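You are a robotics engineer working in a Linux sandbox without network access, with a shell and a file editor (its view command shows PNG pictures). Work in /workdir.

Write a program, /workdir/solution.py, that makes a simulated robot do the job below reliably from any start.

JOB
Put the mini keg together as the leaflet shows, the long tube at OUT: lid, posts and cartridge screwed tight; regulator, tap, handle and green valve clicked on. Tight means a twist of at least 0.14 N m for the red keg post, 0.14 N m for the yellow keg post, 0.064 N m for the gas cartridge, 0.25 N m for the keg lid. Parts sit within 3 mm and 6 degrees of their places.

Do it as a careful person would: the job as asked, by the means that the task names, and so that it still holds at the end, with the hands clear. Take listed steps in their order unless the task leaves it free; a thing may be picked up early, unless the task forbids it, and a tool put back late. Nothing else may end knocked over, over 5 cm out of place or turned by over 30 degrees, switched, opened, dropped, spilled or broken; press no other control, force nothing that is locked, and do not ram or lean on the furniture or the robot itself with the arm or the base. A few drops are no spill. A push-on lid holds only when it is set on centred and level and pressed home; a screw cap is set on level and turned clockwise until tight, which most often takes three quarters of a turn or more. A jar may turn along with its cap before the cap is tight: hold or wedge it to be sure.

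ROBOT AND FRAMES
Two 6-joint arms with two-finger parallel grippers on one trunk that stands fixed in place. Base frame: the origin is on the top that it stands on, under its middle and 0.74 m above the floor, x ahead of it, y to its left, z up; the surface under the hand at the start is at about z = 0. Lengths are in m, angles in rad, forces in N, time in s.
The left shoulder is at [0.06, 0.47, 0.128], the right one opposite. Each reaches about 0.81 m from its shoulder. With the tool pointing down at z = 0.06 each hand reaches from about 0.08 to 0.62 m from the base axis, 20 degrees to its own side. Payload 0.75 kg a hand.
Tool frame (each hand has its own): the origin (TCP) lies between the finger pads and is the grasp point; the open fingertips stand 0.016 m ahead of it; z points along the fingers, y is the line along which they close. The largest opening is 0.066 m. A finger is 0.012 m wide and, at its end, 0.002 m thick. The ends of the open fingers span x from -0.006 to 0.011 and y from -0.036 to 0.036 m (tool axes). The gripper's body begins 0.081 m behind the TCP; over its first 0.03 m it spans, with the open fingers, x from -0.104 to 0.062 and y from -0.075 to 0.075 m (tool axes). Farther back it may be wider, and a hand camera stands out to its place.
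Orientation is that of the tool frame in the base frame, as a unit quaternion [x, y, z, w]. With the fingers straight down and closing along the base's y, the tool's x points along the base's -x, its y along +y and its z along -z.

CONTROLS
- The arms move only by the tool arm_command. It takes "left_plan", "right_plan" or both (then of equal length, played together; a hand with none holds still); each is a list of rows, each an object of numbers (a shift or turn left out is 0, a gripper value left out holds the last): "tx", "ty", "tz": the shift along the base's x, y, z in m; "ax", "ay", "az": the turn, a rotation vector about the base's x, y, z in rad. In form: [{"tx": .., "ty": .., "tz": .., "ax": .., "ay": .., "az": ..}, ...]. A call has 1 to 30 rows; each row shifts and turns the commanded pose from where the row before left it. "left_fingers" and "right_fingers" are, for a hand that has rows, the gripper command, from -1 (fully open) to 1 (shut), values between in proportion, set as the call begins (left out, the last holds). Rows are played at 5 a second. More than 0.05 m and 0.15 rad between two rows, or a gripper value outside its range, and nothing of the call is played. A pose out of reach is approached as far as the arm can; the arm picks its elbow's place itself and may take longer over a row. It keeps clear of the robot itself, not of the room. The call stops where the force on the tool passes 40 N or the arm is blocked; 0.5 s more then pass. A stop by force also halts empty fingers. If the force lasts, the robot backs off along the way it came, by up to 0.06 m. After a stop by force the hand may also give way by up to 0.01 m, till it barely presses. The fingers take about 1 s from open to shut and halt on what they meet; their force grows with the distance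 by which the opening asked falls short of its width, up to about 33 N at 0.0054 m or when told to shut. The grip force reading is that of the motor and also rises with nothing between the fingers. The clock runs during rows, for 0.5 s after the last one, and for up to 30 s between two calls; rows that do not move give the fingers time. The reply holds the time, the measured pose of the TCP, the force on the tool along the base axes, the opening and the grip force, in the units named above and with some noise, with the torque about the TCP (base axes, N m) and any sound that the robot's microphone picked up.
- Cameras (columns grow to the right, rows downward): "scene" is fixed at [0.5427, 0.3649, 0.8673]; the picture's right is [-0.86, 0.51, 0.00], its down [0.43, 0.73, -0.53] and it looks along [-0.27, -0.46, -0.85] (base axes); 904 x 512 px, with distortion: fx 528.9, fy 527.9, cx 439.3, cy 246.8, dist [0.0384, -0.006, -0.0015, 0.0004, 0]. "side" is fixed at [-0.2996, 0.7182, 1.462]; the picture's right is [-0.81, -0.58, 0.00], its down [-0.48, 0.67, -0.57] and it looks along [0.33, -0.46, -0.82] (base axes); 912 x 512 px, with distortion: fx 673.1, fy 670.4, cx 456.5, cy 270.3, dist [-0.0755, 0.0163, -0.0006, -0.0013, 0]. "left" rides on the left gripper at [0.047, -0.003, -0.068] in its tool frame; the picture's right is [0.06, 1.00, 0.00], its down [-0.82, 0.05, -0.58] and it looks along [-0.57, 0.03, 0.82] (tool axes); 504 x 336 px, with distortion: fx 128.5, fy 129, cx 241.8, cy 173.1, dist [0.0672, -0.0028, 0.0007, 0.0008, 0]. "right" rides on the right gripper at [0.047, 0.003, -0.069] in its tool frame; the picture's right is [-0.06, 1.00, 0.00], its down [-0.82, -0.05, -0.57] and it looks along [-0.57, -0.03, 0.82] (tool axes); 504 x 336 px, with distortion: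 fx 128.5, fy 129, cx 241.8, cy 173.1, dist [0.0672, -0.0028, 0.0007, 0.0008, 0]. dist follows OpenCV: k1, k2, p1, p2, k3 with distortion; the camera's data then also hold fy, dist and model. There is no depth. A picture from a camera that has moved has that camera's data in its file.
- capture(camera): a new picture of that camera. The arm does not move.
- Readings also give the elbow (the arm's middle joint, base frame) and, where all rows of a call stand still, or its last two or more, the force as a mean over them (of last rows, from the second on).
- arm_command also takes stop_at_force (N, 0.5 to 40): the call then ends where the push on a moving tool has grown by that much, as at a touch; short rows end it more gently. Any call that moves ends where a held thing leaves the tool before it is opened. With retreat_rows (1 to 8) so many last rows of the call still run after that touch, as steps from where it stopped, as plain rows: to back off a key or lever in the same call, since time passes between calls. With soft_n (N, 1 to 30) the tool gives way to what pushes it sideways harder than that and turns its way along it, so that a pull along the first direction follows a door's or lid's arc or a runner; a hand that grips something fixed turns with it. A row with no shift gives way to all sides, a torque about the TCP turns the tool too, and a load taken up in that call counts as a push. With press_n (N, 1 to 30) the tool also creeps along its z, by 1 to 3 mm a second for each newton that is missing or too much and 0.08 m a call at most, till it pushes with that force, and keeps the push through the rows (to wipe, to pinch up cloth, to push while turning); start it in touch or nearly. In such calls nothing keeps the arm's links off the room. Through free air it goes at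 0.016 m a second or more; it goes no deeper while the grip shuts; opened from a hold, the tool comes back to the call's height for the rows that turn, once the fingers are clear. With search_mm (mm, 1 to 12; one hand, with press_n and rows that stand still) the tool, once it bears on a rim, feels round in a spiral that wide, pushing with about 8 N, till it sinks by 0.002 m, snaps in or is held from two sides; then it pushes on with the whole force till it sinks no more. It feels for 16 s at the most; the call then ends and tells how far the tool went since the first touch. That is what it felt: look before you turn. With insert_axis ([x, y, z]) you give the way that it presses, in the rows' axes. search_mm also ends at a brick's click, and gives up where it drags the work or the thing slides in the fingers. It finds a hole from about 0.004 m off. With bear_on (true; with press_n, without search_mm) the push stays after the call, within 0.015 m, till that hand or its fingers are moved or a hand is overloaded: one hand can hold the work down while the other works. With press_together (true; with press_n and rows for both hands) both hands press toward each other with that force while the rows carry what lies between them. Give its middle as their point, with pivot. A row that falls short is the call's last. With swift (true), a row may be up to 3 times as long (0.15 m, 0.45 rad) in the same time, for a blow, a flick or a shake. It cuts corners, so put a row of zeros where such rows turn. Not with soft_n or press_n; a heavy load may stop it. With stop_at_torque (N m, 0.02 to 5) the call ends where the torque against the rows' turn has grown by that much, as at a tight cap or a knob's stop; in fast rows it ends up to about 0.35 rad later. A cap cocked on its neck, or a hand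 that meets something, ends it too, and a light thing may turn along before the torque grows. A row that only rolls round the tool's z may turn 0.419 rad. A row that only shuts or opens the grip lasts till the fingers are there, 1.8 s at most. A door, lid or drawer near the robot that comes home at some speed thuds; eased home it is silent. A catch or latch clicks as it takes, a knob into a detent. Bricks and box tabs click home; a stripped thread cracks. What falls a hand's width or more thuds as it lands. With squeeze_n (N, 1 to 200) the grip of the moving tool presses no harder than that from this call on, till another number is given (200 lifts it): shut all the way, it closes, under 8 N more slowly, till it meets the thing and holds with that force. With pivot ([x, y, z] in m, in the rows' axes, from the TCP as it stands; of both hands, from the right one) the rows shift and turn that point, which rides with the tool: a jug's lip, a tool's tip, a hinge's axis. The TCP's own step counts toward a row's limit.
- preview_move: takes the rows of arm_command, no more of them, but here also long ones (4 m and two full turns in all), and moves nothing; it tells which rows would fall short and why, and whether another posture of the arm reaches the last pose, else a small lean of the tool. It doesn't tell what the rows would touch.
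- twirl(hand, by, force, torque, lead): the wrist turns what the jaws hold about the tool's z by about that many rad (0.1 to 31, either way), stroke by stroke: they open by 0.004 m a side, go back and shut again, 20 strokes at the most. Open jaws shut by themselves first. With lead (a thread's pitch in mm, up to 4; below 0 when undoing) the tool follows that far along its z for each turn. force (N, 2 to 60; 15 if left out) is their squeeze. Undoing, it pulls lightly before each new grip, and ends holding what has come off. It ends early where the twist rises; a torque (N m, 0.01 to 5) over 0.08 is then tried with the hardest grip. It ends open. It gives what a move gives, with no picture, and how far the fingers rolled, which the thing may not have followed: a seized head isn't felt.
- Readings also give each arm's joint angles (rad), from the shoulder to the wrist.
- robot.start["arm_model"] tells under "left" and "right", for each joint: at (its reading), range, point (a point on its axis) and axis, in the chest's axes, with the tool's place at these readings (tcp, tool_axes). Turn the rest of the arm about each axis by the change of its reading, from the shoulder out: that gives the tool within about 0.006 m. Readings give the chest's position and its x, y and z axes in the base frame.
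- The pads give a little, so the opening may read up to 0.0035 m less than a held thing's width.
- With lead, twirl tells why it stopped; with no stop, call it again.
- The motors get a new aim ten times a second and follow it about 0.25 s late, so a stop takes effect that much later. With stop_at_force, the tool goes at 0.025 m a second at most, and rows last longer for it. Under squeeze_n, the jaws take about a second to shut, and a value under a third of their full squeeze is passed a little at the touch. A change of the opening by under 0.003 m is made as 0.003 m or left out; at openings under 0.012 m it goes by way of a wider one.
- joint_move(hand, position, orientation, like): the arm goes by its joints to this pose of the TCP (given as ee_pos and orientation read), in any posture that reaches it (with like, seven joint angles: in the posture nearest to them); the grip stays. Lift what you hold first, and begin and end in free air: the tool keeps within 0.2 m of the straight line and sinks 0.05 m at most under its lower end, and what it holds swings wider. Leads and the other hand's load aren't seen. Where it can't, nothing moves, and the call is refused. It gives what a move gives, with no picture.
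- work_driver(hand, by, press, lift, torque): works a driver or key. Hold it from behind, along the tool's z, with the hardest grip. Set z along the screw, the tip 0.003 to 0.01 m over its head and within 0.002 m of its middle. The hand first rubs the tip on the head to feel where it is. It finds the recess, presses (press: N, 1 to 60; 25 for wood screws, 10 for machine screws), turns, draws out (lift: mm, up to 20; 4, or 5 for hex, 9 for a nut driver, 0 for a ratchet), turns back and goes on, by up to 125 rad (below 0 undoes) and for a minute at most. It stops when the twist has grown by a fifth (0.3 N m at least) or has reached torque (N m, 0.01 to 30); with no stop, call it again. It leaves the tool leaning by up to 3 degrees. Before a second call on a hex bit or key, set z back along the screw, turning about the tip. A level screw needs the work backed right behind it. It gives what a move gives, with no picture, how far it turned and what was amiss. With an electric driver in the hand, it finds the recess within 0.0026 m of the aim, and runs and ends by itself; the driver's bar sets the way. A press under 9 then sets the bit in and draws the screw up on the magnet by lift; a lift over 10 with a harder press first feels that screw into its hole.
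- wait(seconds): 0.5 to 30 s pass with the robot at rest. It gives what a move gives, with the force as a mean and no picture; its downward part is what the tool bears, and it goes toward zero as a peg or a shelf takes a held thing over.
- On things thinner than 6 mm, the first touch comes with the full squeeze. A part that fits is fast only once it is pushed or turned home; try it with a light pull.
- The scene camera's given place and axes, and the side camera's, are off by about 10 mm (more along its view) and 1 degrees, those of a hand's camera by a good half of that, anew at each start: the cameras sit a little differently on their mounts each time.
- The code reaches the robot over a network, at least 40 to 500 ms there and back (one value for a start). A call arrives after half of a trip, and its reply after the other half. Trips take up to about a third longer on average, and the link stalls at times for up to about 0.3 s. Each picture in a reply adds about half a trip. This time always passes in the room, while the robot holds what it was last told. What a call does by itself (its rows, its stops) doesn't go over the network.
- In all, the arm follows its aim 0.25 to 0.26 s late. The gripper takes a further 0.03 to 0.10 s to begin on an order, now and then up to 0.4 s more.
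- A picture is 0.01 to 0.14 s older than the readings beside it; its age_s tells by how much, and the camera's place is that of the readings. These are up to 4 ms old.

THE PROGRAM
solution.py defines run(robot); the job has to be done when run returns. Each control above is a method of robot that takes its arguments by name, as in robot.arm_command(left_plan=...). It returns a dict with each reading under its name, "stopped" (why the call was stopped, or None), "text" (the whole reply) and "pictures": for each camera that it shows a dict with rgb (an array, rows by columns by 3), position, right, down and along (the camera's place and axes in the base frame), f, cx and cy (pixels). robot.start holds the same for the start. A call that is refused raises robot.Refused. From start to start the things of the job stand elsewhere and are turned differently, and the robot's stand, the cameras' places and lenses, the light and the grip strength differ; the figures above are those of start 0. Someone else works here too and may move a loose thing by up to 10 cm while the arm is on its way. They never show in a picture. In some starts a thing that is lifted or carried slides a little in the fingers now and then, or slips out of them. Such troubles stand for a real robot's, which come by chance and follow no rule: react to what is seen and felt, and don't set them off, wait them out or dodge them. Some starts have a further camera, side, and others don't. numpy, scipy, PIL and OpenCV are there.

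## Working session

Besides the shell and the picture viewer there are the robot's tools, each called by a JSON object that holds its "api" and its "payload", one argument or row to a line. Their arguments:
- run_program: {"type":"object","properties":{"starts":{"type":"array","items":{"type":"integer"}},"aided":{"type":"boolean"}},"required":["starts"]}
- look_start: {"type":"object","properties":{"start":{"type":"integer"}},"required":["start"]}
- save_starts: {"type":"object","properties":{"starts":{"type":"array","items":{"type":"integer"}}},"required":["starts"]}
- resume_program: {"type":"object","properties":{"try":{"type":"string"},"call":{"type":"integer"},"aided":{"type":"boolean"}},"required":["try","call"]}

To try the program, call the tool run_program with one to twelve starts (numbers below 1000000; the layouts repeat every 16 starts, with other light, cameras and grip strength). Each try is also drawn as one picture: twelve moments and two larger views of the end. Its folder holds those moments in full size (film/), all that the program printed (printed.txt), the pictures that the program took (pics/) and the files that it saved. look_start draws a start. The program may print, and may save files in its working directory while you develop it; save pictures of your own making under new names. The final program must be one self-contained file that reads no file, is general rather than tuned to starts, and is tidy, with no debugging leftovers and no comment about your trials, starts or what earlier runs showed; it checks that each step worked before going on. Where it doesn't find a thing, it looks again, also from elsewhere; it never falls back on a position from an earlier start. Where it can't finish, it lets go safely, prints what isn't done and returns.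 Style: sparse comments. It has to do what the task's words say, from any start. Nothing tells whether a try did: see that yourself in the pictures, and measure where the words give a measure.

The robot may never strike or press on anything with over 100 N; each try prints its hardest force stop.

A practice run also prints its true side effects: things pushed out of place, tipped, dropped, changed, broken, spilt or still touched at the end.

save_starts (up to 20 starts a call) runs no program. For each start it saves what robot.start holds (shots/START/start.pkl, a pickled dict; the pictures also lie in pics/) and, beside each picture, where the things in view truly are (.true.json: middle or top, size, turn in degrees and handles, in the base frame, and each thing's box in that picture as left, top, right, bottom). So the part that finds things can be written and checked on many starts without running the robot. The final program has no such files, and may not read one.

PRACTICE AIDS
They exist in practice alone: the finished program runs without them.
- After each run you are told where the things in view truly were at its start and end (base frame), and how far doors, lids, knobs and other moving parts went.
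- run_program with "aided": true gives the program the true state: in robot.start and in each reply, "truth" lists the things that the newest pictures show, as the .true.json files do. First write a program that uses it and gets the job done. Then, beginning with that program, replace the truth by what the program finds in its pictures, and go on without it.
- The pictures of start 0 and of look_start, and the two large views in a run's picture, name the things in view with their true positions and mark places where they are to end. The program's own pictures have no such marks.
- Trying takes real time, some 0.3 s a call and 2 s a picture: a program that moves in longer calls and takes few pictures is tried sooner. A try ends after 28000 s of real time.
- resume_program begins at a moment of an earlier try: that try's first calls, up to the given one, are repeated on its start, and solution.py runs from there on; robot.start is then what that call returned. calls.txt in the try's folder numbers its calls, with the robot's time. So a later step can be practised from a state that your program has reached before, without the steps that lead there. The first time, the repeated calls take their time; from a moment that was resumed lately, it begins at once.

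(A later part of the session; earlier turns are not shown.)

```bash
cd /workdir; cat src/20_hand.py src/30_kinds.py
```

```text
# ---------------------------------------------------------------- the robot's shape

UPPER_ARM, FOREARM, HAND = np.array([0.05955, 0., 0.3]), 0.3, 0.1997
TOOL = np.array([[0., 0., 1.], [0., 1., 0.], [-1., 0., 0.]])
JOINT_LOW = np.array([-1.2, -1.3, 0.42, -2.9, 0.28, -2.93])
JOINT_HIGH = np.array([1.2, 1.1, 2.75, 2.9, 2.05, 2.93])
WIDE = 0.066
TIP = np.array([3., 0., 16.]) * MM

# One finger in tool axes (mm), y counted from its own tip: edges in sight, then cross-sections
# (z, least and most x, least and most y).
FINGER_EDGES = [((-1.28, 0.21, 16.), (7.23, 0.22, 16.), 5),
                ((8.24, 1.46, 16.34), (18.85, 25., -37.54), 14),
                ((-26.39, 6.92, -52.23), (-1.53, 0.2, 16.01), 16),
                ((18.35, 7.22, -52.42), (10.09, 6.05, -43.53), 4),
                ((-19.58, 8.04, -72.), (-19.17, 7.86, -60.), 4)]
FINGER_CUTS = np.array([(16, -3, 9.3, 0.2, 2), (10, -4, 9.3, 0.8, 4.6), (-37.5, -21, 19, 5.4, 25), (-43, -23, 24.5, 6, 27),
                        (-52, -27, 24.5, 7, 28), (-58, -24, 22, 7.5, 28), (-81, -20, 18.5, 8, 28)])
# Balls (x, y, z, radius in mm) that cover the rail, the motor and both camera housings.
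BODY_BALLS = np.array(
    [(0, y, -95, 18) for y in range(-60, 61, 20)] + [(0, 0, z, 36) for z in (-125, -160, -195)]
    + [(50, 0, -76, 15), (46, 0, -94, 13), (28, 0, -104, 14), (-45, 0, -135, 20)]
    + [(x, y, z, 18) for x, z in ((-74, -102), (-92, -104), (-92, -128)) for y in (-10, 10)]) * MM


def finger_corners(heights):
    z = np.array(heights, float)
    x0, x1, y0, y1 = (np.interp(-z, -FINGER_CUTS[:, 0], c) for c in FINGER_CUTS.T[1:])
    return np.vstack([np.stack([x, y, z], 1) for x in (x0, (x0 + x1) / 2, x1) for y in (y0, y1)]) * MM


def both_fingers(points, opening):
    one = points + [0, opening / 2, 0]
    return np.vstack([one, one * [1, -1, 1]])


def hand_balls(opening):
    points = both_fingers(finger_corners((16, 10, 2, -8, -20, -37, -52, -70)), opening)
    return np.vstack([np.c_[points, np.zeros(len(points))], BODY_BALLS])


def finger_edges(opening):
    P = np.vstack([np.linspace(a, b, n + 2)[1:-1] for a, b, n in FINGER_EDGES]) * MM
    t = np.vstack([np.tile(unit(np.subtract(b, a)), (n, 1)) for a, b, n in FINGER_EDGES])
    return both_fingers(P, opening), np.vstack([t, t * [-1, 1, -1]])


def mask_fingers(picture, tool, opening):
    picture.free[:] = 1
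    for heights in (np.linspace(16, -52, 18), np.linspace(-37, -72, 12)):
        for points in np.split(both_fingers(finger_corners(heights), opening), 2):
            uv = picture.project(carry(tool, points)).round().astype(np.int32)
            cv2.fillConvexPoly(picture.free, cv2.convexHull(uv), 0)
    picture.free = cv2.erode(picture.free, np.ones((5, 5), np.uint8))


def find_mount(picture, mount, opening):
    """Where the camera truly sits on the hand, from where it sees the fingers."""
    P, t = finger_edges(opening)

    def edges(picture, T):
        keep = picture.shows(picture.project(carry(T, P)))
        return carry(T, P[keep]), t[keep] @ T[:3, :3].T

    picture.pose = mount
    steps = grid(span(12, 2), span(12, 2), span(20, 2)) * MM @ mount[:3, :3].T
    fits = [Fit([picture], edges, T, TIP, np.repeat([5 * MM, 0.015], 3), (6, 4, 3, 2, 1.5), sign=-1)
            for T in likeliest([picture], edges, np.eye(4), frame(p=steps), sign=-1)]
    best = max(fits, key=lambda fit: fit.score)
    return inverse(best.pose) @ mount, best.score


def chain(q):
    """Tool frame, elbow and wrist, seen from the shoulder."""
    upper = turn(Z, q[..., 0]) @ turn(Y, q[..., 1])
    fore = upper @ turn(Y, q[..., 2] - np.pi / 2)
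    hand = fore @ turn(X, q[..., 3]) @ turn(Y, q[..., 4]) @ turn(X, q[..., 5])
    elbow = upper @ UPPER_ARM
    wrist = elbow + fore[..., 0] * FOREARM
    return frame(hand @ TOOL, wrist + hand[..., 0] * HAND), elbow, wrist


def unchain(T):
    """Joint angles for tool frames seen from the shoulder; nan where out of reach."""
    w = T[..., :3, 3] - T[..., :3, 2] * HAND
    upper, bend, d = norm(UPPER_ARM), np.arctan2(UPPER_ARM[0], UPPER_ARM[2]), norm(w)
    with np.errstate(invalid='ignore'):
        lift = np.arccos((upper ** 2 + d * d - FOREARM ** 2) / (2 * upper * d))
        fold = np.arccos((upper ** 2 + FOREARM ** 2 - d * d) / (2 * upper * FOREARM))
    waist = np.arctan2(w[..., 1], w[..., 0])
    shoulder = np.arctan2(norm(w[..., :2]), w[..., 2]) - lift - bend
    elbow = np.pi - fold + bend
    fore = turn(Z, waist) @ turn(Y, shoulder + elbow - np.pi / 2)
    M = np.swapaxes(fore, -1, -2) @ T[..., :3, :3] @ TOOL.T
    return np.stack([waist, shoulder, elbow, np.arctan2(M[..., 1, 0], -M[..., 2, 0]),
                     np.arccos(np.clip(M[..., 0, 0], -1, 1)),
                     np.arctan2(M[..., 0, 1], M[..., 0, 2])], -1)


def jacobian(q, point=np.zeros(3)):
    """How a point of the tool shifts, and how the tool turns, with each joint."""
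    T, *moved = chain(q + np.vstack([np.zeros(6), 1e-5 * np.eye(6)]))[0]
    return np.array([difference(T, M, carry(T, point)) for M in moved]).T / 1e-5


def weight_moments(q):
    """The arm's own weight as a moment on the shoulder and on the elbow (N m)."""
    T, elbow, wrist = chain(q)
    out = turn(Z, q[..., 0])[..., 0]
    e, w, z = ((v * out).sum(-1) for v in (elbow, wrist, T[..., :3, 2]))
    on_elbow = 14.4 * (w - e) + 0.67 * z
    return np.stack([on_elbow + 25.2 * e, on_elbow], -1)


def tool_frame(point, heading, tilt=0.):
    """The tool at a point with its camera's side facing heading; tilt leans the hand that way."""
    return frame(turn(Z, heading) @ turn(Y, tilt) @ np.diag([1., -1., -1.]), point)
# ---------------------------------------------------------------- the things of the job

class Solid:
    """A box, or a cylinder along its z, that the arms keep clear of."""

    def __init__(self, place, half, round=False, bore=-1.):
        self.place, self.half, self.round, self.bore = place, np.array(half), round, bore

    def distance(self, points, T=np.eye(4)):
        P = np.abs(carry(inverse(T @ self.place), points))
        a, b, c = (P[..., k] - self.half[k] for k in range(3))
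        if self.round:
            radius = np.hypot(P[..., 0], P[..., 1])
            a, b = radius - self.half[0], self.bore - radius
        outside = np.sqrt(sum(np.maximum(d, 0) ** 2 for d in (a, b, c)))
        return outside + np.minimum(np.maximum(np.maximum(a, b), c), 0)


def drum(radius, z0, z1, place=np.eye(4)):
    half = np.array([radius, radius, (z1 - z0) / 2]) * MM
    return Solid(place @ shift(z=(z0 + z1) / 2 * MM), half, round=True)


def box(low, high, place=np.eye(4)):
    low, high = np.array(low) * MM, np.array(high) * MM
    return Solid(place @ frame(p=(low + high) / 2), (high - low) / 2)


def rod(start, end, radius, colour, soft=()):
    length = norm(np.subtract(end, start))
    return Lathe([(0, 0), (radius, 0), (radius, length), (0, length)], colour,
                 frame(bend(UP, np.subtract(end, start)), np.array(start) * MM), soft)


def filling(body):
    """Cylinders that fill the outside of a turned body."""
    return [drum(max(a[0], b[0]), a[1], b[1], body.place)
            for a, b in zip(body.v / MM, body.v[1:] / MM) if b[1] > a[1]]


class Kind:
    """The shape of a thing: bodies give its edges, solids its bulk."""

    def __init__(self, name, bodies, solids, middle=(0, 0, 0), rests=(np.eye(4),)):
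        self.name, self.bodies, self.solids, self.rests = name, bodies, solids, rests
        self.middle, self.holes, self.holds = np.array(middle) * MM, np.zeros((0, 3)), ()


class Part(Kind):
    """A part, upright on z = 0 as it is to sit.

    lies: (tilt, roll in degrees, likelihood) of the ways it rests;
    grips: (height, width, the hand's shift along its y), in mm."""

    def __init__(self, name, bodies, lies, grips, squeeze=200.):
        self.squeeze, self.odds = squeeze, [odds for _, _, odds in lies]
        self.skin = np.vstack([body.corners() for body in bodies])
        self.height = self.skin[:, 2].max()
        self.grips = np.array(grips) * MM
        turns = [turn(Y, tilt * DEG) @ turn(Z, roll * DEG) for tilt, roll, _ in lies]
        axis_middle = UP * self.height / 2
        rests = [frame(R, -(R @ axis_middle) * [1, 1, 0] - UP * (self.skin @ R[2]).min()) for R in turns]
        super().__init__(name, bodies, sum(map(filling, bodies), []), axis_middle / MM, rests)
        step = np.sqrt(self.height * np.ptp(self.skin[:, 0])) / 4.5
        self.coats = [(body.colour, *body.surface(step / (1 + (body.colour == 'steel'))))
                      for body in bodies]
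        self.round = all(np.array_equal(body.place, np.eye(4)) for body in bodies)


class Thing:
    def __init__(self, kind, pose):
        self.kind, self.pose = kind, pose

    @property
    def middle(self):
        return carry(self.pose, self.kind.middle)

    def distance(self, points):
        return np.min([s.distance(points, self.pose) for s in self.kind.solids], axis=0)


def obstacle(name, *solids):
    return Thing(Kind(name, [], solids), np.eye(4))


def tube(name, length):
    profile = [(0, 0), (3.8, 0), (3.8, length - 2), (7, length - 2), (7, length), (3, length), (3, length - 1)]
    shaft, flange = Lathe(profile[:3], 'mirror', soft=(2,)), Lathe(profile[2:], 'steel', soft=(0, 4))
    return Part(name, [shaft, flange], [(0, 0, 1), (90 - 183 / length, 0, 0.8)], [(length - 1, 14, 0), (length - 17, 7.6, 0)])


def post(name, colour):
    profile = [(0, 13), (8.2, 13), (8.2, 0), (12.9, 0), (12.9, 14.2), (8.7, 14.2), (8.7, 32.8), (3, 32.8),
               (3, 20)]
    return Part(name, [Lathe(profile, colour, soft=(1, 8))], [(90, 0, 1), (0, 0, 1), (180, 0, 0.8)],
                [(9, 25.8, 0), (25, 17.4, 0)])


def coupler(colour):
    return Lathe([(0, 17), (9.4, 17), (9.4, 0), (15, 0), (15, 17.5), (12.5, 17.5), (12.5, 31), (0, 31)],
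                 colour, soft=(1,))


def block(name, x, y, z, holes, floor, holds):
    rims = [Lines(ring(r, 8, z) + [along, 0, 0]) for along, r in holes]
    kind = Kind(name, [Block(x, y, z), *rims], [box((-x / 2, -y / 2, 0), (x / 2, y / 2, z))], (0, 0, z))
    kind.holes, kind.holds = np.array([(along, 0, floor) for along, _ in holes]) * MM, holds
    return kind


DECK, PORT_X, PORT_TOP, NECK_TOP, LID_TOP = 114., 58., 124., 126., 132.
LABEL = np.array([47.5, -34., DECK])
PORT = [(7, DECK), (7, PORT_TOP), (4.7, PORT_TOP), (4.7, 90)]
KEG = Kind('keg', [
    Lathe([(0, 0), (87.6, 0), (87.6, 12), (86, 12), (86, 109.6), (82.2, DECK), (18.2, DECK),
           (18.2, NECK_TOP), (16.2, NECK_TOP), (16.2, 60)], soft=(2, 3, 9)),
    *(Lathe(PORT, place=shift(side * PORT_X * MM), soft=(3,)) for side in (-1, 1)),
    *(rectangle(*LABEL * [side, 1, 1], 12.2, 7) for side in (-1, 1))],
    [drum(88, 0, 14), drum(86, 0, DECK), drum(18, 0, NECK_TOP),
     *(drum(7, 0, PORT_TOP, shift(side * PORT_X * MM)) for side in (-1, 1))], (0, 0, DECK))
KEG_BULK = Lathe([(0, 0), (90, 0), (90, DECK), (0, DECK)])

LEAN = frame(turn(Y, 30 * DEG))
LEAFLET = Kind('leaflet', [Lines(carry(LEAN, np.array(
    [(0, -210, 310), (0, -210, 0), (0, 210, 0), (0, 210, 310)])), closed=False)],
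    [box((0, -212, 0), (120, 212, 315), LEAN)])

GASKET = Part('gasket', [Lathe([(20.2, 0), (27, 0), (27, 6), (20.2, 6), (20.2, 0)], 'orange', soft=(4,))],
              [(0, 0, 1)], [(4.5, 7.6, 23.2), (4.5, 7.6, -23.2)], 15.)
GASKET.solids[0].bore = 20.2 * MM
LID = Part('lid', [Lathe([(19.5, 0), (26.8, 0), (26.8, 14)], 'mirror', soft=(2,)),
                   Lathe([(26.8, 14), (5, 14), (5, 8)], 'steel', soft=(2,))],
           [(0, 0, 1)], [(9, 53.6, 0)])
VALVE = Part('green valve', [Lathe([(0, 0), (4.6, 0), (4.6, 6), (8.7, 6), (8.7, 20.8), (7.5, 22), (0, 22)],
                                   'green', soft=(4, 5))], [(90, 0, 1), (0, 0, 0.8), (180, 0, 0.8)], [(16, 17.4, 0)])
SHORT_TUBE, LONG_TUBE = tube('short tube', 36), tube('long tube', 106)
POPPET = Part('poppet', [Lathe([(0, 0), (2.7, 0), (2.7, 6), (5, 6), (5, 17)], 'mirror', soft=(2, 4)),
                         Lathe([(5, 17), (5, 19), (3, 22), (3, 25), (0, 25)], 'steel', soft=(0, 2))],
              [(0, 0, 1), (90, 0, 0.8)], [(15, 10, 0)])
RED_POST, YELLOW_POST = post('red post', 'red'), post('yellow post', 'yellow')
REGULATOR = Part('regulator', [
    coupler('steel'), Lathe([(9.6, 31), (9.6, 40), (4.8, 40), (4.8, 32), (0, 32)], 'steel', soft=(3,)),
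    rod((0, -12, 34), (0, -22, 34), 13.2, 'black')], [(98.5, -7, 1), (98.5, 187, 1), (0, 0, 0.9)], [(11, 30, 0), (26, 25, 0), (27, 34.5, -4.75), (27, 34.5, 4.75)])
TAP = Part('tap', [
    coupler('black'), rod((0, 0, 31), (0, 0, 41), 2.8, 'steel', (1,)),
    rod((0, -12, 24), (0, -35.5, 24), 2.7, 'steel', (1, 2)), rod((0, -35.5, 24), (0, -47, 11.5), 2.7, 'steel', (1,))],
    [(98, 14, 1), (98, 166, 1), (0, 0, 0.9)], [(11, 30, 0), (26, 25, 0)])
HANDLE = Part('handle', [Lathe([(0, 9), (4, 9), (4, 0), (9.6, 0), (9.6, 10), (12, 44), (9, 50), (0, 50)],
                               'brown', soft=(1,))], [(87, 0, 1), (0, 0, 0.9)], [(40, 23.6, 0)])
CARTRIDGE = Part('cartridge', [Lathe([(0, 0), (4, 0), (4, 8), (8.9, 18.3), (8.9, 56), (4.8, 64), (0, 64)],
                                     'gold', soft=(2, 3, 4))], [(90, 0, 1)], [(36, 17.8, 0), (50, 17.8, 0)])
BLOCKS = [block('tube block', 150, 60, 22, [(-54, 4.5), (-18, 4.5), (18, 3.2), (54, 3.2)], 4,
                (SHORT_TUBE, LONG_TUBE)),
          block('cartridge block', 50, 50, 30, [(0, 9.5)], 4, (CARTRIDGE,)),
          block('valve block', 44, 44, 16, [(0, 5)], 10, (VALVE,))]
TUBE_BLOCK, CARTRIDGE_BLOCK, VALVE_BLOCK = BLOCKS
PARTS = [GASKET, LID, VALVE, SHORT_TUBE, LONG_TUBE, POPPET, POPPET, RED_POST, YELLOW_POST, REGULATOR, TAP,
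         HANDLE, CARTRIDGE]
```

```bash
cd /workdir; cat src/40_arm.py src/50_find.py
```

```text
# ---------------------------------------------------------------- moving

SAG = np.array([0., -2.2, -2., 0., 0., 0.]) * 1e-3
FRICTION = np.array([2., 1.3, 1.4, 2., 2., 2.]) * 1e-3
STIFFNESS = np.array([100., 250., 240., 75., 130., 40.])
FINE_SHARE = np.array([2., 1.5, 2.5, 12., 12., 12.]) * 1e-3
FINE_GAIN = np.array([1., 2., 1.2, 0.9, 0.9, 0.9])
ROW_SHIFT, ROW_TURN = 0.048, 0.145
JOINT_COST = np.array([2.5, 2.5, 2., 1., 1.2, 0.8])


def usable(q, spare=0.):
    with np.errstate(invalid='ignore'):
        inside = ((q > JOINT_LOW + spare) & (q < JOINT_HIGH - spare)).all(-1)
        return inside & (q[..., 4] < 1.94 + 0.11 * np.cos(q[..., 5]) - spare)


def effort(a, b):
    return norm((a - b) * JOINT_COST)


class Arm:
    def __init__(self, world, side):
        self.world, self.side = world, side
        start = world.reading
        model = start['arm_model'][side]
        axes = np.array(model['axis'])
        self.signs = np.array([1, 1, 1, -1, 1, -1]) if axes[0, 2] < 0 else np.ones(6)
        self.signs[0] = np.sign(axes[0, 2])
        self.shoulder = np.round(np.add(model['point'][1], start['chest position']), 3)
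        self.facing = -np.sign(self.shoulder[1]) * 0.7
        self.aim = self.nominal(self.angles(model['at']))
        self.told_mount = inverse(self.aim) @ Picture(start['pictures'][side]).pose
        self.seen_mount = self.told_mount
        self.errors = np.zeros(17)
        self.trim = np.zeros((2, 6))
        self.aim_known = False
        self.load = self.grip = self.plan = None

    def read(self, name):
        return np.array(self.world.reading[f'{self.side}_{name}'])

    def angles(self, reading):
        return np.delete(reading, 2) * self.signs

    @property
    def q(self):
        """The joint angles, sharpened by the finer reading of the tool's position."""
        q = self.angles(self.read('joint angles'))
        J = jacobian(q)[:3]
        miss = self.read('ee_pos') - self.nominal(q)[:3, 3]
        return q + J.T @ np.linalg.solve(J @ J.T + 0.02 * np.eye(3), miss)

    @property
    def opening(self):
        return float(self.read('opening'))

    @property
    def pose(self):
        return self.tool(self.q)

    def nominal(self, q):
        return frame(p=self.shoulder) @ chain(q)[0]

    # errors: joint offsets (6), give under the arm's weight (2), base shift (3), camera mount (6)

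    def bent(self, q, errors):
        give = np.zeros(np.shape(q))
        give[..., 1:3] = weight_moments(q) * errors[6:8]
        return errors[:6] + give

    def tool(self, q, errors=None):
        errors = self.errors if errors is None else errors
        return frame(p=self.shoulder + errors[8:11]) @ chain(q + self.bent(q, errors))[0]

    def mount(self, errors=None):
        return nudged(self.seen_mount, (self.errors if errors is None else errors)[11:], TIP)

    def solve(self, T):
        true = unchain(frame(p=-self.shoulder - self.errors[8:11]) @ T)
        return true - self.bent(true - self.errors[:6], self.errors)

    def reaches(self, q, spare=0.):
        return usable(q - self.facing * np.eye(6)[0], spare)

    def look(self):
        data = self.world.call('capture', camera=self.side)['pictures'][self.side]
        picture = Picture(data)
        picture.arm, picture.q, picture.opening = self, self.q, self.opening
        self.place_camera(picture)
        mask_fingers(picture, picture.tool, picture.opening)
        return picture

    def place_camera(self, picture):
        picture.tool = self.tool(picture.q)
        picture.pose = picture.tool @ self.mount()

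    def lead(self, q, sense):
        """How far the motors' aim has to run ahead of joints that move this way."""
        loads = np.r_[1, weight_moments(q), 1, 1, 1]
        trim = (self.trim[0] * (1 - sense) + self.trim[1] * (1 + sense)) / 2
        return (SAG + FRICTION * sense) * loads + np.eye(6)[1] * 2e-3 * sense + trim

    def send(self, aims, opening=None, **options):
        """Plays tool frames as rows. Returns whether a stop on torque ended them."""
        rows = []
        for T in aims:
            step = difference(self.aim, T, self.aim[:3, 3])
            count = int(max(norm(step[:3]) / ROW_SHIFT, norm(step[3:]) / ROW_TURN)) + 1
            rows += [dict(zip(('tx', 'ty', 'tz', 'ax', 'ay', 'az'), (step / count).tolist()))] * count
            self.aim = T
        if opening is not None:
            options[f'{self.side}_fingers'] = float(np.clip(1 - 2 * opening / WIDE, -1, 1))
        for first in range(0, len(rows), 30):
            stopped = self.world.call('arm_command', **{f'{self.side}_plan': rows[first:first + 30]},
                                      **options)['stopped']
            if stopped:
                self.aim, self.aim_known = self.nominal(self.q), False
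                if 'torque grew' not in stopped:
                    raise Trouble(stopped)
                return True
        return False

    def follow(self, path, rest=1, learn=0., force=0., play=2e-3, **options):
        """Goes through joint angles, a row each, bearing down with a force.

        learn is the share of the final miss that later moves allow for."""
        behind, aims = self.q, []
        for q in path:
            behind = np.clip(behind, q - play, q + play)
            give = -force * jacobian(q, TIP)[2] / STIFFNESS if force else 0
            sense = np.clip((q - behind + give) / play, -1, 1)
            aims.append(q + give + self.lead(q, sense))
        stopped = self.send(self.nominal(np.array(aims + aims[-1:] * rest)), **options)
        short = np.clip(path[-1] - self.q, -0.012, 0.012)
        self.trim += learn * short * np.array([(sense < -0.9) + 0.5 * (sense > 0.9),
                                               (sense > 0.9) + 0.5 * (sense < -0.9)])
        return stopped

    def line(self, start, goal, step=0.01, step_turn=0.08):
        """Tool frames along the straight way, without its start."""
        way = difference(start, goal, start[:3, 3])
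        count = int(max(norm(way[:3]) / step, norm(way[3:]) / step_turn)) + 1
        return np.array([nudged(start, way * (k + 1) / count, start[:3, 3]) for k in range(count)])

    def slide(self, goal, step=0.008, **options):
        path = self.solve(self.line(self.pose, goal, step))
        if not self.reaches(path, -0.1).all():
            raise Trouble('out of reach')
        return self.follow(np.vstack([path[:-1], (path[-2:].mean(0) + path[-1]) / 2, path[-1]]), **options)

    def within_reach(self, T):
        """The frame T, if need be with the hand tipped toward the shoulder about the fingertips."""
        tip = carry(T, TIP)
        axis = unit(np.cross(tip - self.shoulder, UP))
        tipped = [nudged(T, np.r_[0, 0, 0, axis * angle * DEG], tip) for angle in (0, 2, -2, 5, -5, 10, -10, 20)]
        return next((T for T in tipped if self.reaches(self.solve(T), -0.05)), T)

    def withdraw(self, distance):
        self.slide(self.within_reach(self.pose @ shift(z=-distance)), rest=2)

    def fix_aim(self):
        """Makes the pose that the robot holds known again. The hand has to be in free air."""
        q = self.q
        T = self.nominal(q + self.lead(q, 0))
        v = rotvec(T[:3, :3])
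        quaternion = np.r_[unit(v) * np.sin(norm(v) / 2), np.cos(norm(v) / 2)]
        try:
            self.world.call('joint_move', hand=self.side, position=T[:3, 3].tolist(),
                            orientation=quaternion.tolist(), like=self.read('joint angles').tolist())
        except self.world.robot.Refused:
            return
        self.aim, self.aim_known = T, True

    def travel(self, goal, rest=1, opening=None):
        """Goes to joint angles on a way that clears everything known, slowly where it is close."""
        if not self.aim_known and self.room(self.q) > 0.025:
            self.fix_aim()
        stops, path = self.route(self.q, goal, max(opening or 0, self.opening)), []
        for a, b in zip(stops, stops[1:]):
            q = np.linspace(a, b, int(effort(a, b) / 0.1) + 3)
            T = self.tool(q)
            steps = np.array([difference(A, B, A[:3, 3]) for A, B in zip(T, T[1:])])
            pace = np.clip(self.room(q[1:]) + 0.002, 0.01, 0.03 if self.load else 0.044)
            rows = np.r_[0, np.cumsum(np.maximum((norm(steps[:, :3]) + 0.06 * norm(steps[:, 3:])) / pace,
                                                 norm(steps[:, 3:]) / 0.135))]
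            times = np.r_[np.linspace(0, rows[-1], int(rows[-1]) + 2)[1:-1], max(rows[-1] - 0.2, 0), rows[-1]]
            path += list(a + (b - a) * np.interp(times, rows, np.linspace(0, 1, len(q)))[:, None])
        self.trim *= 0.5
        self.follow(path, rest, opening=opening)
        if rest and np.abs(self.q - goal).max() > 0.018:
            self.aim_known = False

    def route(self, start, goal, opening):
        """The shortest clear way over raised and random stops, checked lazily."""
        ends, dice = np.array([start, goal]), self.world.dice
        at_ends = self.room(ends, opening) - 2.5 * MM
        T = self.tool(ends)
        backed = [shift(z=up) @ T @ shift(z=-back) for up in (0, 0.03, 0.08, 0.15) for back in (0, 0.05)]
        nodes = self.solve(np.vstack(backed[1:]))
        for margin, count in ((0.025, 0), (0.025, 40), (0.02, 150), (0.012, 150), (0.005, 300)):

            def spare(q):
                need = np.minimum((at_ends + 1.6 * margin * effort(q[:, None], ends)).min(1), margin)
                return self.room(q, opening) - need

            def clear(a, b):
                return spare(np.linspace(a, b, int(effort(a, b) / 0.05) + 3)).min() >= 0

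            if not count and clear(start, goal):
                return ends
            mixed = start + (goal - start) * np.clip(dice.uniform(-0.5, 1.5, (count, 1)), 0, 1)
            noise = (dice.normal(size=(count, 6)) - np.eye(6)[1]) * dice.uniform(0.03, 0.45, (count, 1))
            tried = np.vstack([nodes, mixed + noise])
            tried = tried[self.reaches(tried)]
            stops = shortest_way(np.vstack([ends, tried[spare(tried) > 0]]), clear) if len(tried) else None
            if stops is not None:
                return stops
        raise Trouble('no clear way')

    def balls(self, q, opening=None):
        """Centres and radii of balls that cover the hand, the load and the links."""
        hand = hand_balls(self.opening if opening is None else opening)
        _, elbow, wrist = chain(q + self.bent(q, self.errors))
        links = [wrist + (elbow - wrist) * k / 6 for k in range(1, 7)] + [elbow * 0.8, elbow * 0.6]
        centres = [carry(self.tool(q), hand[:, :3]), np.stack(links, -2) + self.shoulder]
        return np.concatenate(centres, -2), np.r_[hand[:, 3], np.full(len(links), 0.04)]

    def room(self, q, opening=None, ignore=()):
        """The least distance from the arm, and from what it holds, to anything else."""
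        centres, radii = self.balls(q, opening)
        if self.load:
            skin = carry(self.tool(q) @ self.grip, self.load.kind.skin)
            centres, radii = np.concatenate([centres, skin], -2), np.r_[radii, np.zeros(skin.shape[-2])]
        return self.world.room(centres, radii, self, (self.load, *ignore))

    def settle(self, goal, point, within=0.5 * MM, height=1 * MM, tries=5):
        """Brings a point of the tool to where goal puts it, mostly with the light wrist joints."""
        weight = 2.5 / np.array([within, within, height, 0.02, 0.02, 0.04])
        for left in range(tries, -1, -1):
            miss = difference(self.pose, goal, carry(self.pose, point))
            if not left or norm(miss[:2]) < within and (np.abs(miss * weight) < 2.5).all():
                return miss
            J = jacobian(self.q, point) * weight[:, None]
            step = np.linalg.solve(J.T @ J + np.diag(1 / FINE_SHARE ** 2), J.T @ (weight * miss))
            aim = unchain(frame(p=-self.shoulder) @ self.aim)
            self.send([self.nominal(aim + step * FINE_GAIN)] * 2)

    def set_fingers(self, opening, squeeze=200.):
        self.send([self.aim], opening, squeeze_n=squeeze)

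    def press(self, q, point, force):
        """Has a point of the tool, which is held up at q, press down with a force."""
        give = -force * jacobian(q, point)[2] / STIFFNESS
        self.send([self.nominal(q + give + self.lead(q, np.clip(give / 0.002, -1, 1)))] * 3)

    def relax(self):
        self.follow([self.q])


def shortest_way(nodes, clear):
    """From nodes[0] to nodes[1] over links that pass clear()."""
    cost = effort(nodes[:, None], nodes) + 0.5
    checked = set()
    for _ in range(150):
        total, came = cost[0].copy(), np.zeros(len(nodes), int)
        for _ in range(4):
            via = total[:, None] + cost
            better = via.min(0) < total
            came, total = np.where(better, via.argmin(0), came), np.minimum(total, via.min(0))
        if not np.isfinite(total[1]):
            return None
        way = [1]
        while way[0]:
            way.insert(0, came[way[0]])
        for a, b in zip(way, way[1:]):
            if (a, b) not in checked and not clear(nodes[a], nodes[b]):
                cost[a, b] = cost[b, a] = np.inf
                break
            checked.add((a, b))
        else:
            return nodes[way]
    return None


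class World:
    """The robot and everything that it knows of."""

    def __init__(self, robot):
        self.robot, self.reading = robot, robot.start
        self.dice, self.snaps = np.random.default_rng(0), 0
        self.arms = [Arm(self, side) for side in ('right', 'left')]
        fixtures = [drum(50, 0, 60), drum(32, 0, 1000), box((690, -900, 0), (900, 900, 900)),
                    box((-300, -900, 0), (900, -640, 900))]
        for arm in self.arms:
            foot = frame(p=arm.shoulder * [1, 1, 0])
            fixtures += [drum(112, 0, 22, foot), drum(65, 0, 150, foot)]
        self.things = [obstacle('stand and walls', *fixtures)]

    def call(self, control, **arguments):
        reply = getattr(self.robot, control)(**arguments)
        if 'clock' in reply:
            self.reading = reply
        self.snaps += 'snap' in str(reply.get('heard'))
        if reply.get('heard'): note('HEARD', reply['heard'])
        return reply

    def other(self, arm):
        return self.arms[arm is self.arms[0]]

    def room(self, centres, radii, arm, ignore=(), table=True):
        least = np.minimum(centres[..., 2] - radii if table else 0.1, np.full(centres.shape[:-1], 0.1))
        flat = centres.reshape(-1, 3)
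        low, high = flat.min(0), flat.max(0)
        for thing in self.things:
            for solid in thing.kind.solids if thing not in ignore else ():
                middle = carry(thing.pose, solid.place[:3, 3])
                if norm(middle - np.clip(middle, low, high)) < norm(solid.half) + 0.08:
                    least = np.minimum(least, solid.distance(centres, thing.pose) - radii)
        others, sizes = self.other(arm).balls(self.other(arm).q)
        for centre, size in zip(others[::4], sizes[::4]):
            if norm(centre - np.clip(centre, low, high)) < 0.2:
                least = np.minimum(least, norm(centres - centre) - radii - size - 0.04)
        return least.min(-1)
# ---------------------------------------------------------------- finding things

WORK_LOW, WORK_HIGH = np.array([0.04, -0.58]), np.array([0.63, 0.335])
GAZE = unit(np.array([-0.27, 0., 1.]))


def peaks(score, count, apart):
    """Indices of the highest places of a map that lie apart by so many cells."""
    score, found = score.copy(), []
    for _ in range(count):
        i, j = np.unravel_index(score.argmax(), score.shape)
        found.append((i, j))
        score[max(i - apart, 0):i + apart + 1, max(j - apart, 0):j + apart + 1] = -np.inf
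    return found


def disc_mean(image, inner, outer):
    r = norm(grid(span(outer, 1), span(outer, 1))).reshape(2 * round(outer) + 1, -1)
    kernel = ((r >= inner) & (r <= outer)).astype(np.float32)
    return cv2.filter2D(image.astype(np.float32), -1, kernel / kernel.sum())


def edges_of(kind, blockers=()):
    return lambda picture, T: edge_points(picture, kind.bodies, T, blockers)


def fit_keg(picture, T, reaches):
    return Fit([picture], edges_of(KEG), T, KEG.middle, np.repeat([0.01, 0.06], 3), reaches)


def spot_keg(picture):
    """The keg in a picture whose camera may be some degrees off: by its deck, neck and labels."""
    xs, ys = np.arange(0.05, 0.65, 0.003), np.arange(-0.5, 0.35, 0.003)
    cells = np.c_[grid(xs, ys), np.full(len(xs) * len(ys), DECK * MM)].reshape(len(xs), -1, 3)
    uv = picture.project(cells)
    light, red, yellow = np.moveaxis(sample(picture.tint(), uv), -1, 0)
    grey = ramp(red + yellow, -0.2, -0.4) * ramp(light, -0.8, -0.3) * picture.shows(uv)
    hole = np.clip(disc_mean(light, 9, 14) - disc_mean(light, 0, 3.5), 0, 1.2)
    score = disc_mean(grey, 9, 24) - disc_mean(grey, 32, 38) + hole * picture.shows(uv) * 0.6
    yaws, scales = grid(np.arange(72) * 5 * DEG, np.arange(0.85, 1.2, 0.05)).T
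    marks = np.vstack([(ring(4, 5) + LABEL * [side, 1, 0]) for side in (-1, 1)]
                      + [ring(1.5, 5) + [side * PORT_X, 0, 0] for side in (-1, 1)]) * MM
    fits = []
    for cell in peaks(score, 3, 12):
        spots = cells[cell] + carry(spin(yaws), marks) * scales[:, None, None]
        seen = sample(picture.tint(), picture.project(spots)).reshape(-1, 4, 5, 3).mean(2)
        match = (np.minimum(seen[:, 0, 1], 0.3) * 3 + np.minimum(seen[:, 1, 2] - seen[:, 1, 1], 0.3)
                 - seen[:, 2:, 0].mean(1) * 0.5)
        k = match.argmax()
        for scale, yaw in grid(scales[k] * np.array([0.94, 1, 1.06]), yaws[k] + np.array([-3, 3]) * DEG):
            deck = picture.eye + (cells[cell] - picture.eye) / scale
            fits.append(fit_keg(picture, frame(turn(Z, yaw), deck - KEG.middle), (8, 6, 4, 3, 2)))
    best = max(fits, key=lambda fit: fit.score)
    return max([fit_keg(picture, best.pose, (reach, 3, 2, 1.5)) for reach in (3, 6, 9)],
               key=lambda fit: fit.score)


def calibrate(arms, sights, keg):
    """Fits the arms' errors and the keg's place to (picture, fit) pairs of the keg."""
    doubt = np.r_[0.012, 0.02, 0.02, 0.05, 0.04, 0.07, 0.002, 0.002, [1.5 * MM] * 3,
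                  [0.25 * MM] * 3, [0.003] * 3]
    doubt = np.r_[0.1, 0.1, 1., np.tile(doubt, len(arms))]
    seen = np.array([inverse(picture.pose) @ fit.alone for picture, fit in sights])
    angles = np.array([picture.q for picture, _ in sights])
    owner = np.array([arms.index(picture.arm) for picture, _ in sights])
    slack = np.diag(np.repeat([0.3 * MM, 0.003], 3) ** 2)
    roots = np.array([np.linalg.cholesky(np.linalg.inv(np.linalg.inv(fit.H + np.eye(6)) + slack)).T
                      for _, fit in sights])
    start = keg.pose

    def placed(x):
        return shift(x[0], x[1]) @ start @ spin(x[2])

    def misses(x):
        T, out = placed(x), np.zeros((len(sights), 6))
        for k, arm in enumerate(arms):
            errors, own = x[3 + 17 * k:20 + 17 * k], np.flatnonzero(owner == k)
            for i, S in zip(own, arm.tool(angles[own], errors) @ arm.mount(errors) @ seen[own]):
                out[i] = roots[i] @ difference(T, S, carry(T, KEG.middle))
        return out

    x = np.concatenate([np.zeros(3)] + [arm.errors for arm in arms])
    for _ in range(8):
        miss = misses(x)
        weight = np.repeat(1 / np.sqrt(1 + (miss ** 2).sum(1) / 25), 6)
        J = np.stack([(misses(x + 1e-4 * d) - miss).ravel() / 1e-4 for d in np.diag(doubt)], 1)
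        x = x - doubt * np.linalg.solve(J.T @ (J * weight[:, None]) + np.eye(len(x)),
                                        J.T @ (weight * miss.ravel()) + x / doubt)
    for k, arm in enumerate(arms):
        arm.errors = x[3 + 17 * k:20 + 17 * k]
    keg.pose = placed(x)
    return norm(misses(x))


def viewpoints(arm, point, distances, tilts, room=0.03, headings=18):
    """Joint angles and camera places from which the hand's camera looks at a point."""
    heading, tilt, distance = grid(np.arange(headings) * 2 * np.pi / headings, np.array(tilts) * DEG, distances).T
    T = tool_frame(np.zeros(3), heading, tilt)
    eyes = point - T[:, :3, :3] @ GAZE * distance[:, None]
    T[:, :3, 3] = eyes - T[:, :3, :3] @ arm.mount()[:3, 3]
    q = arm.solve(T)
    keep = arm.reaches(q, 0.05)
    q, eyes = q[keep], eyes[keep]
    keep = arm.room(q) > room if len(q) else []
    return q[keep], eyes[keep]
```

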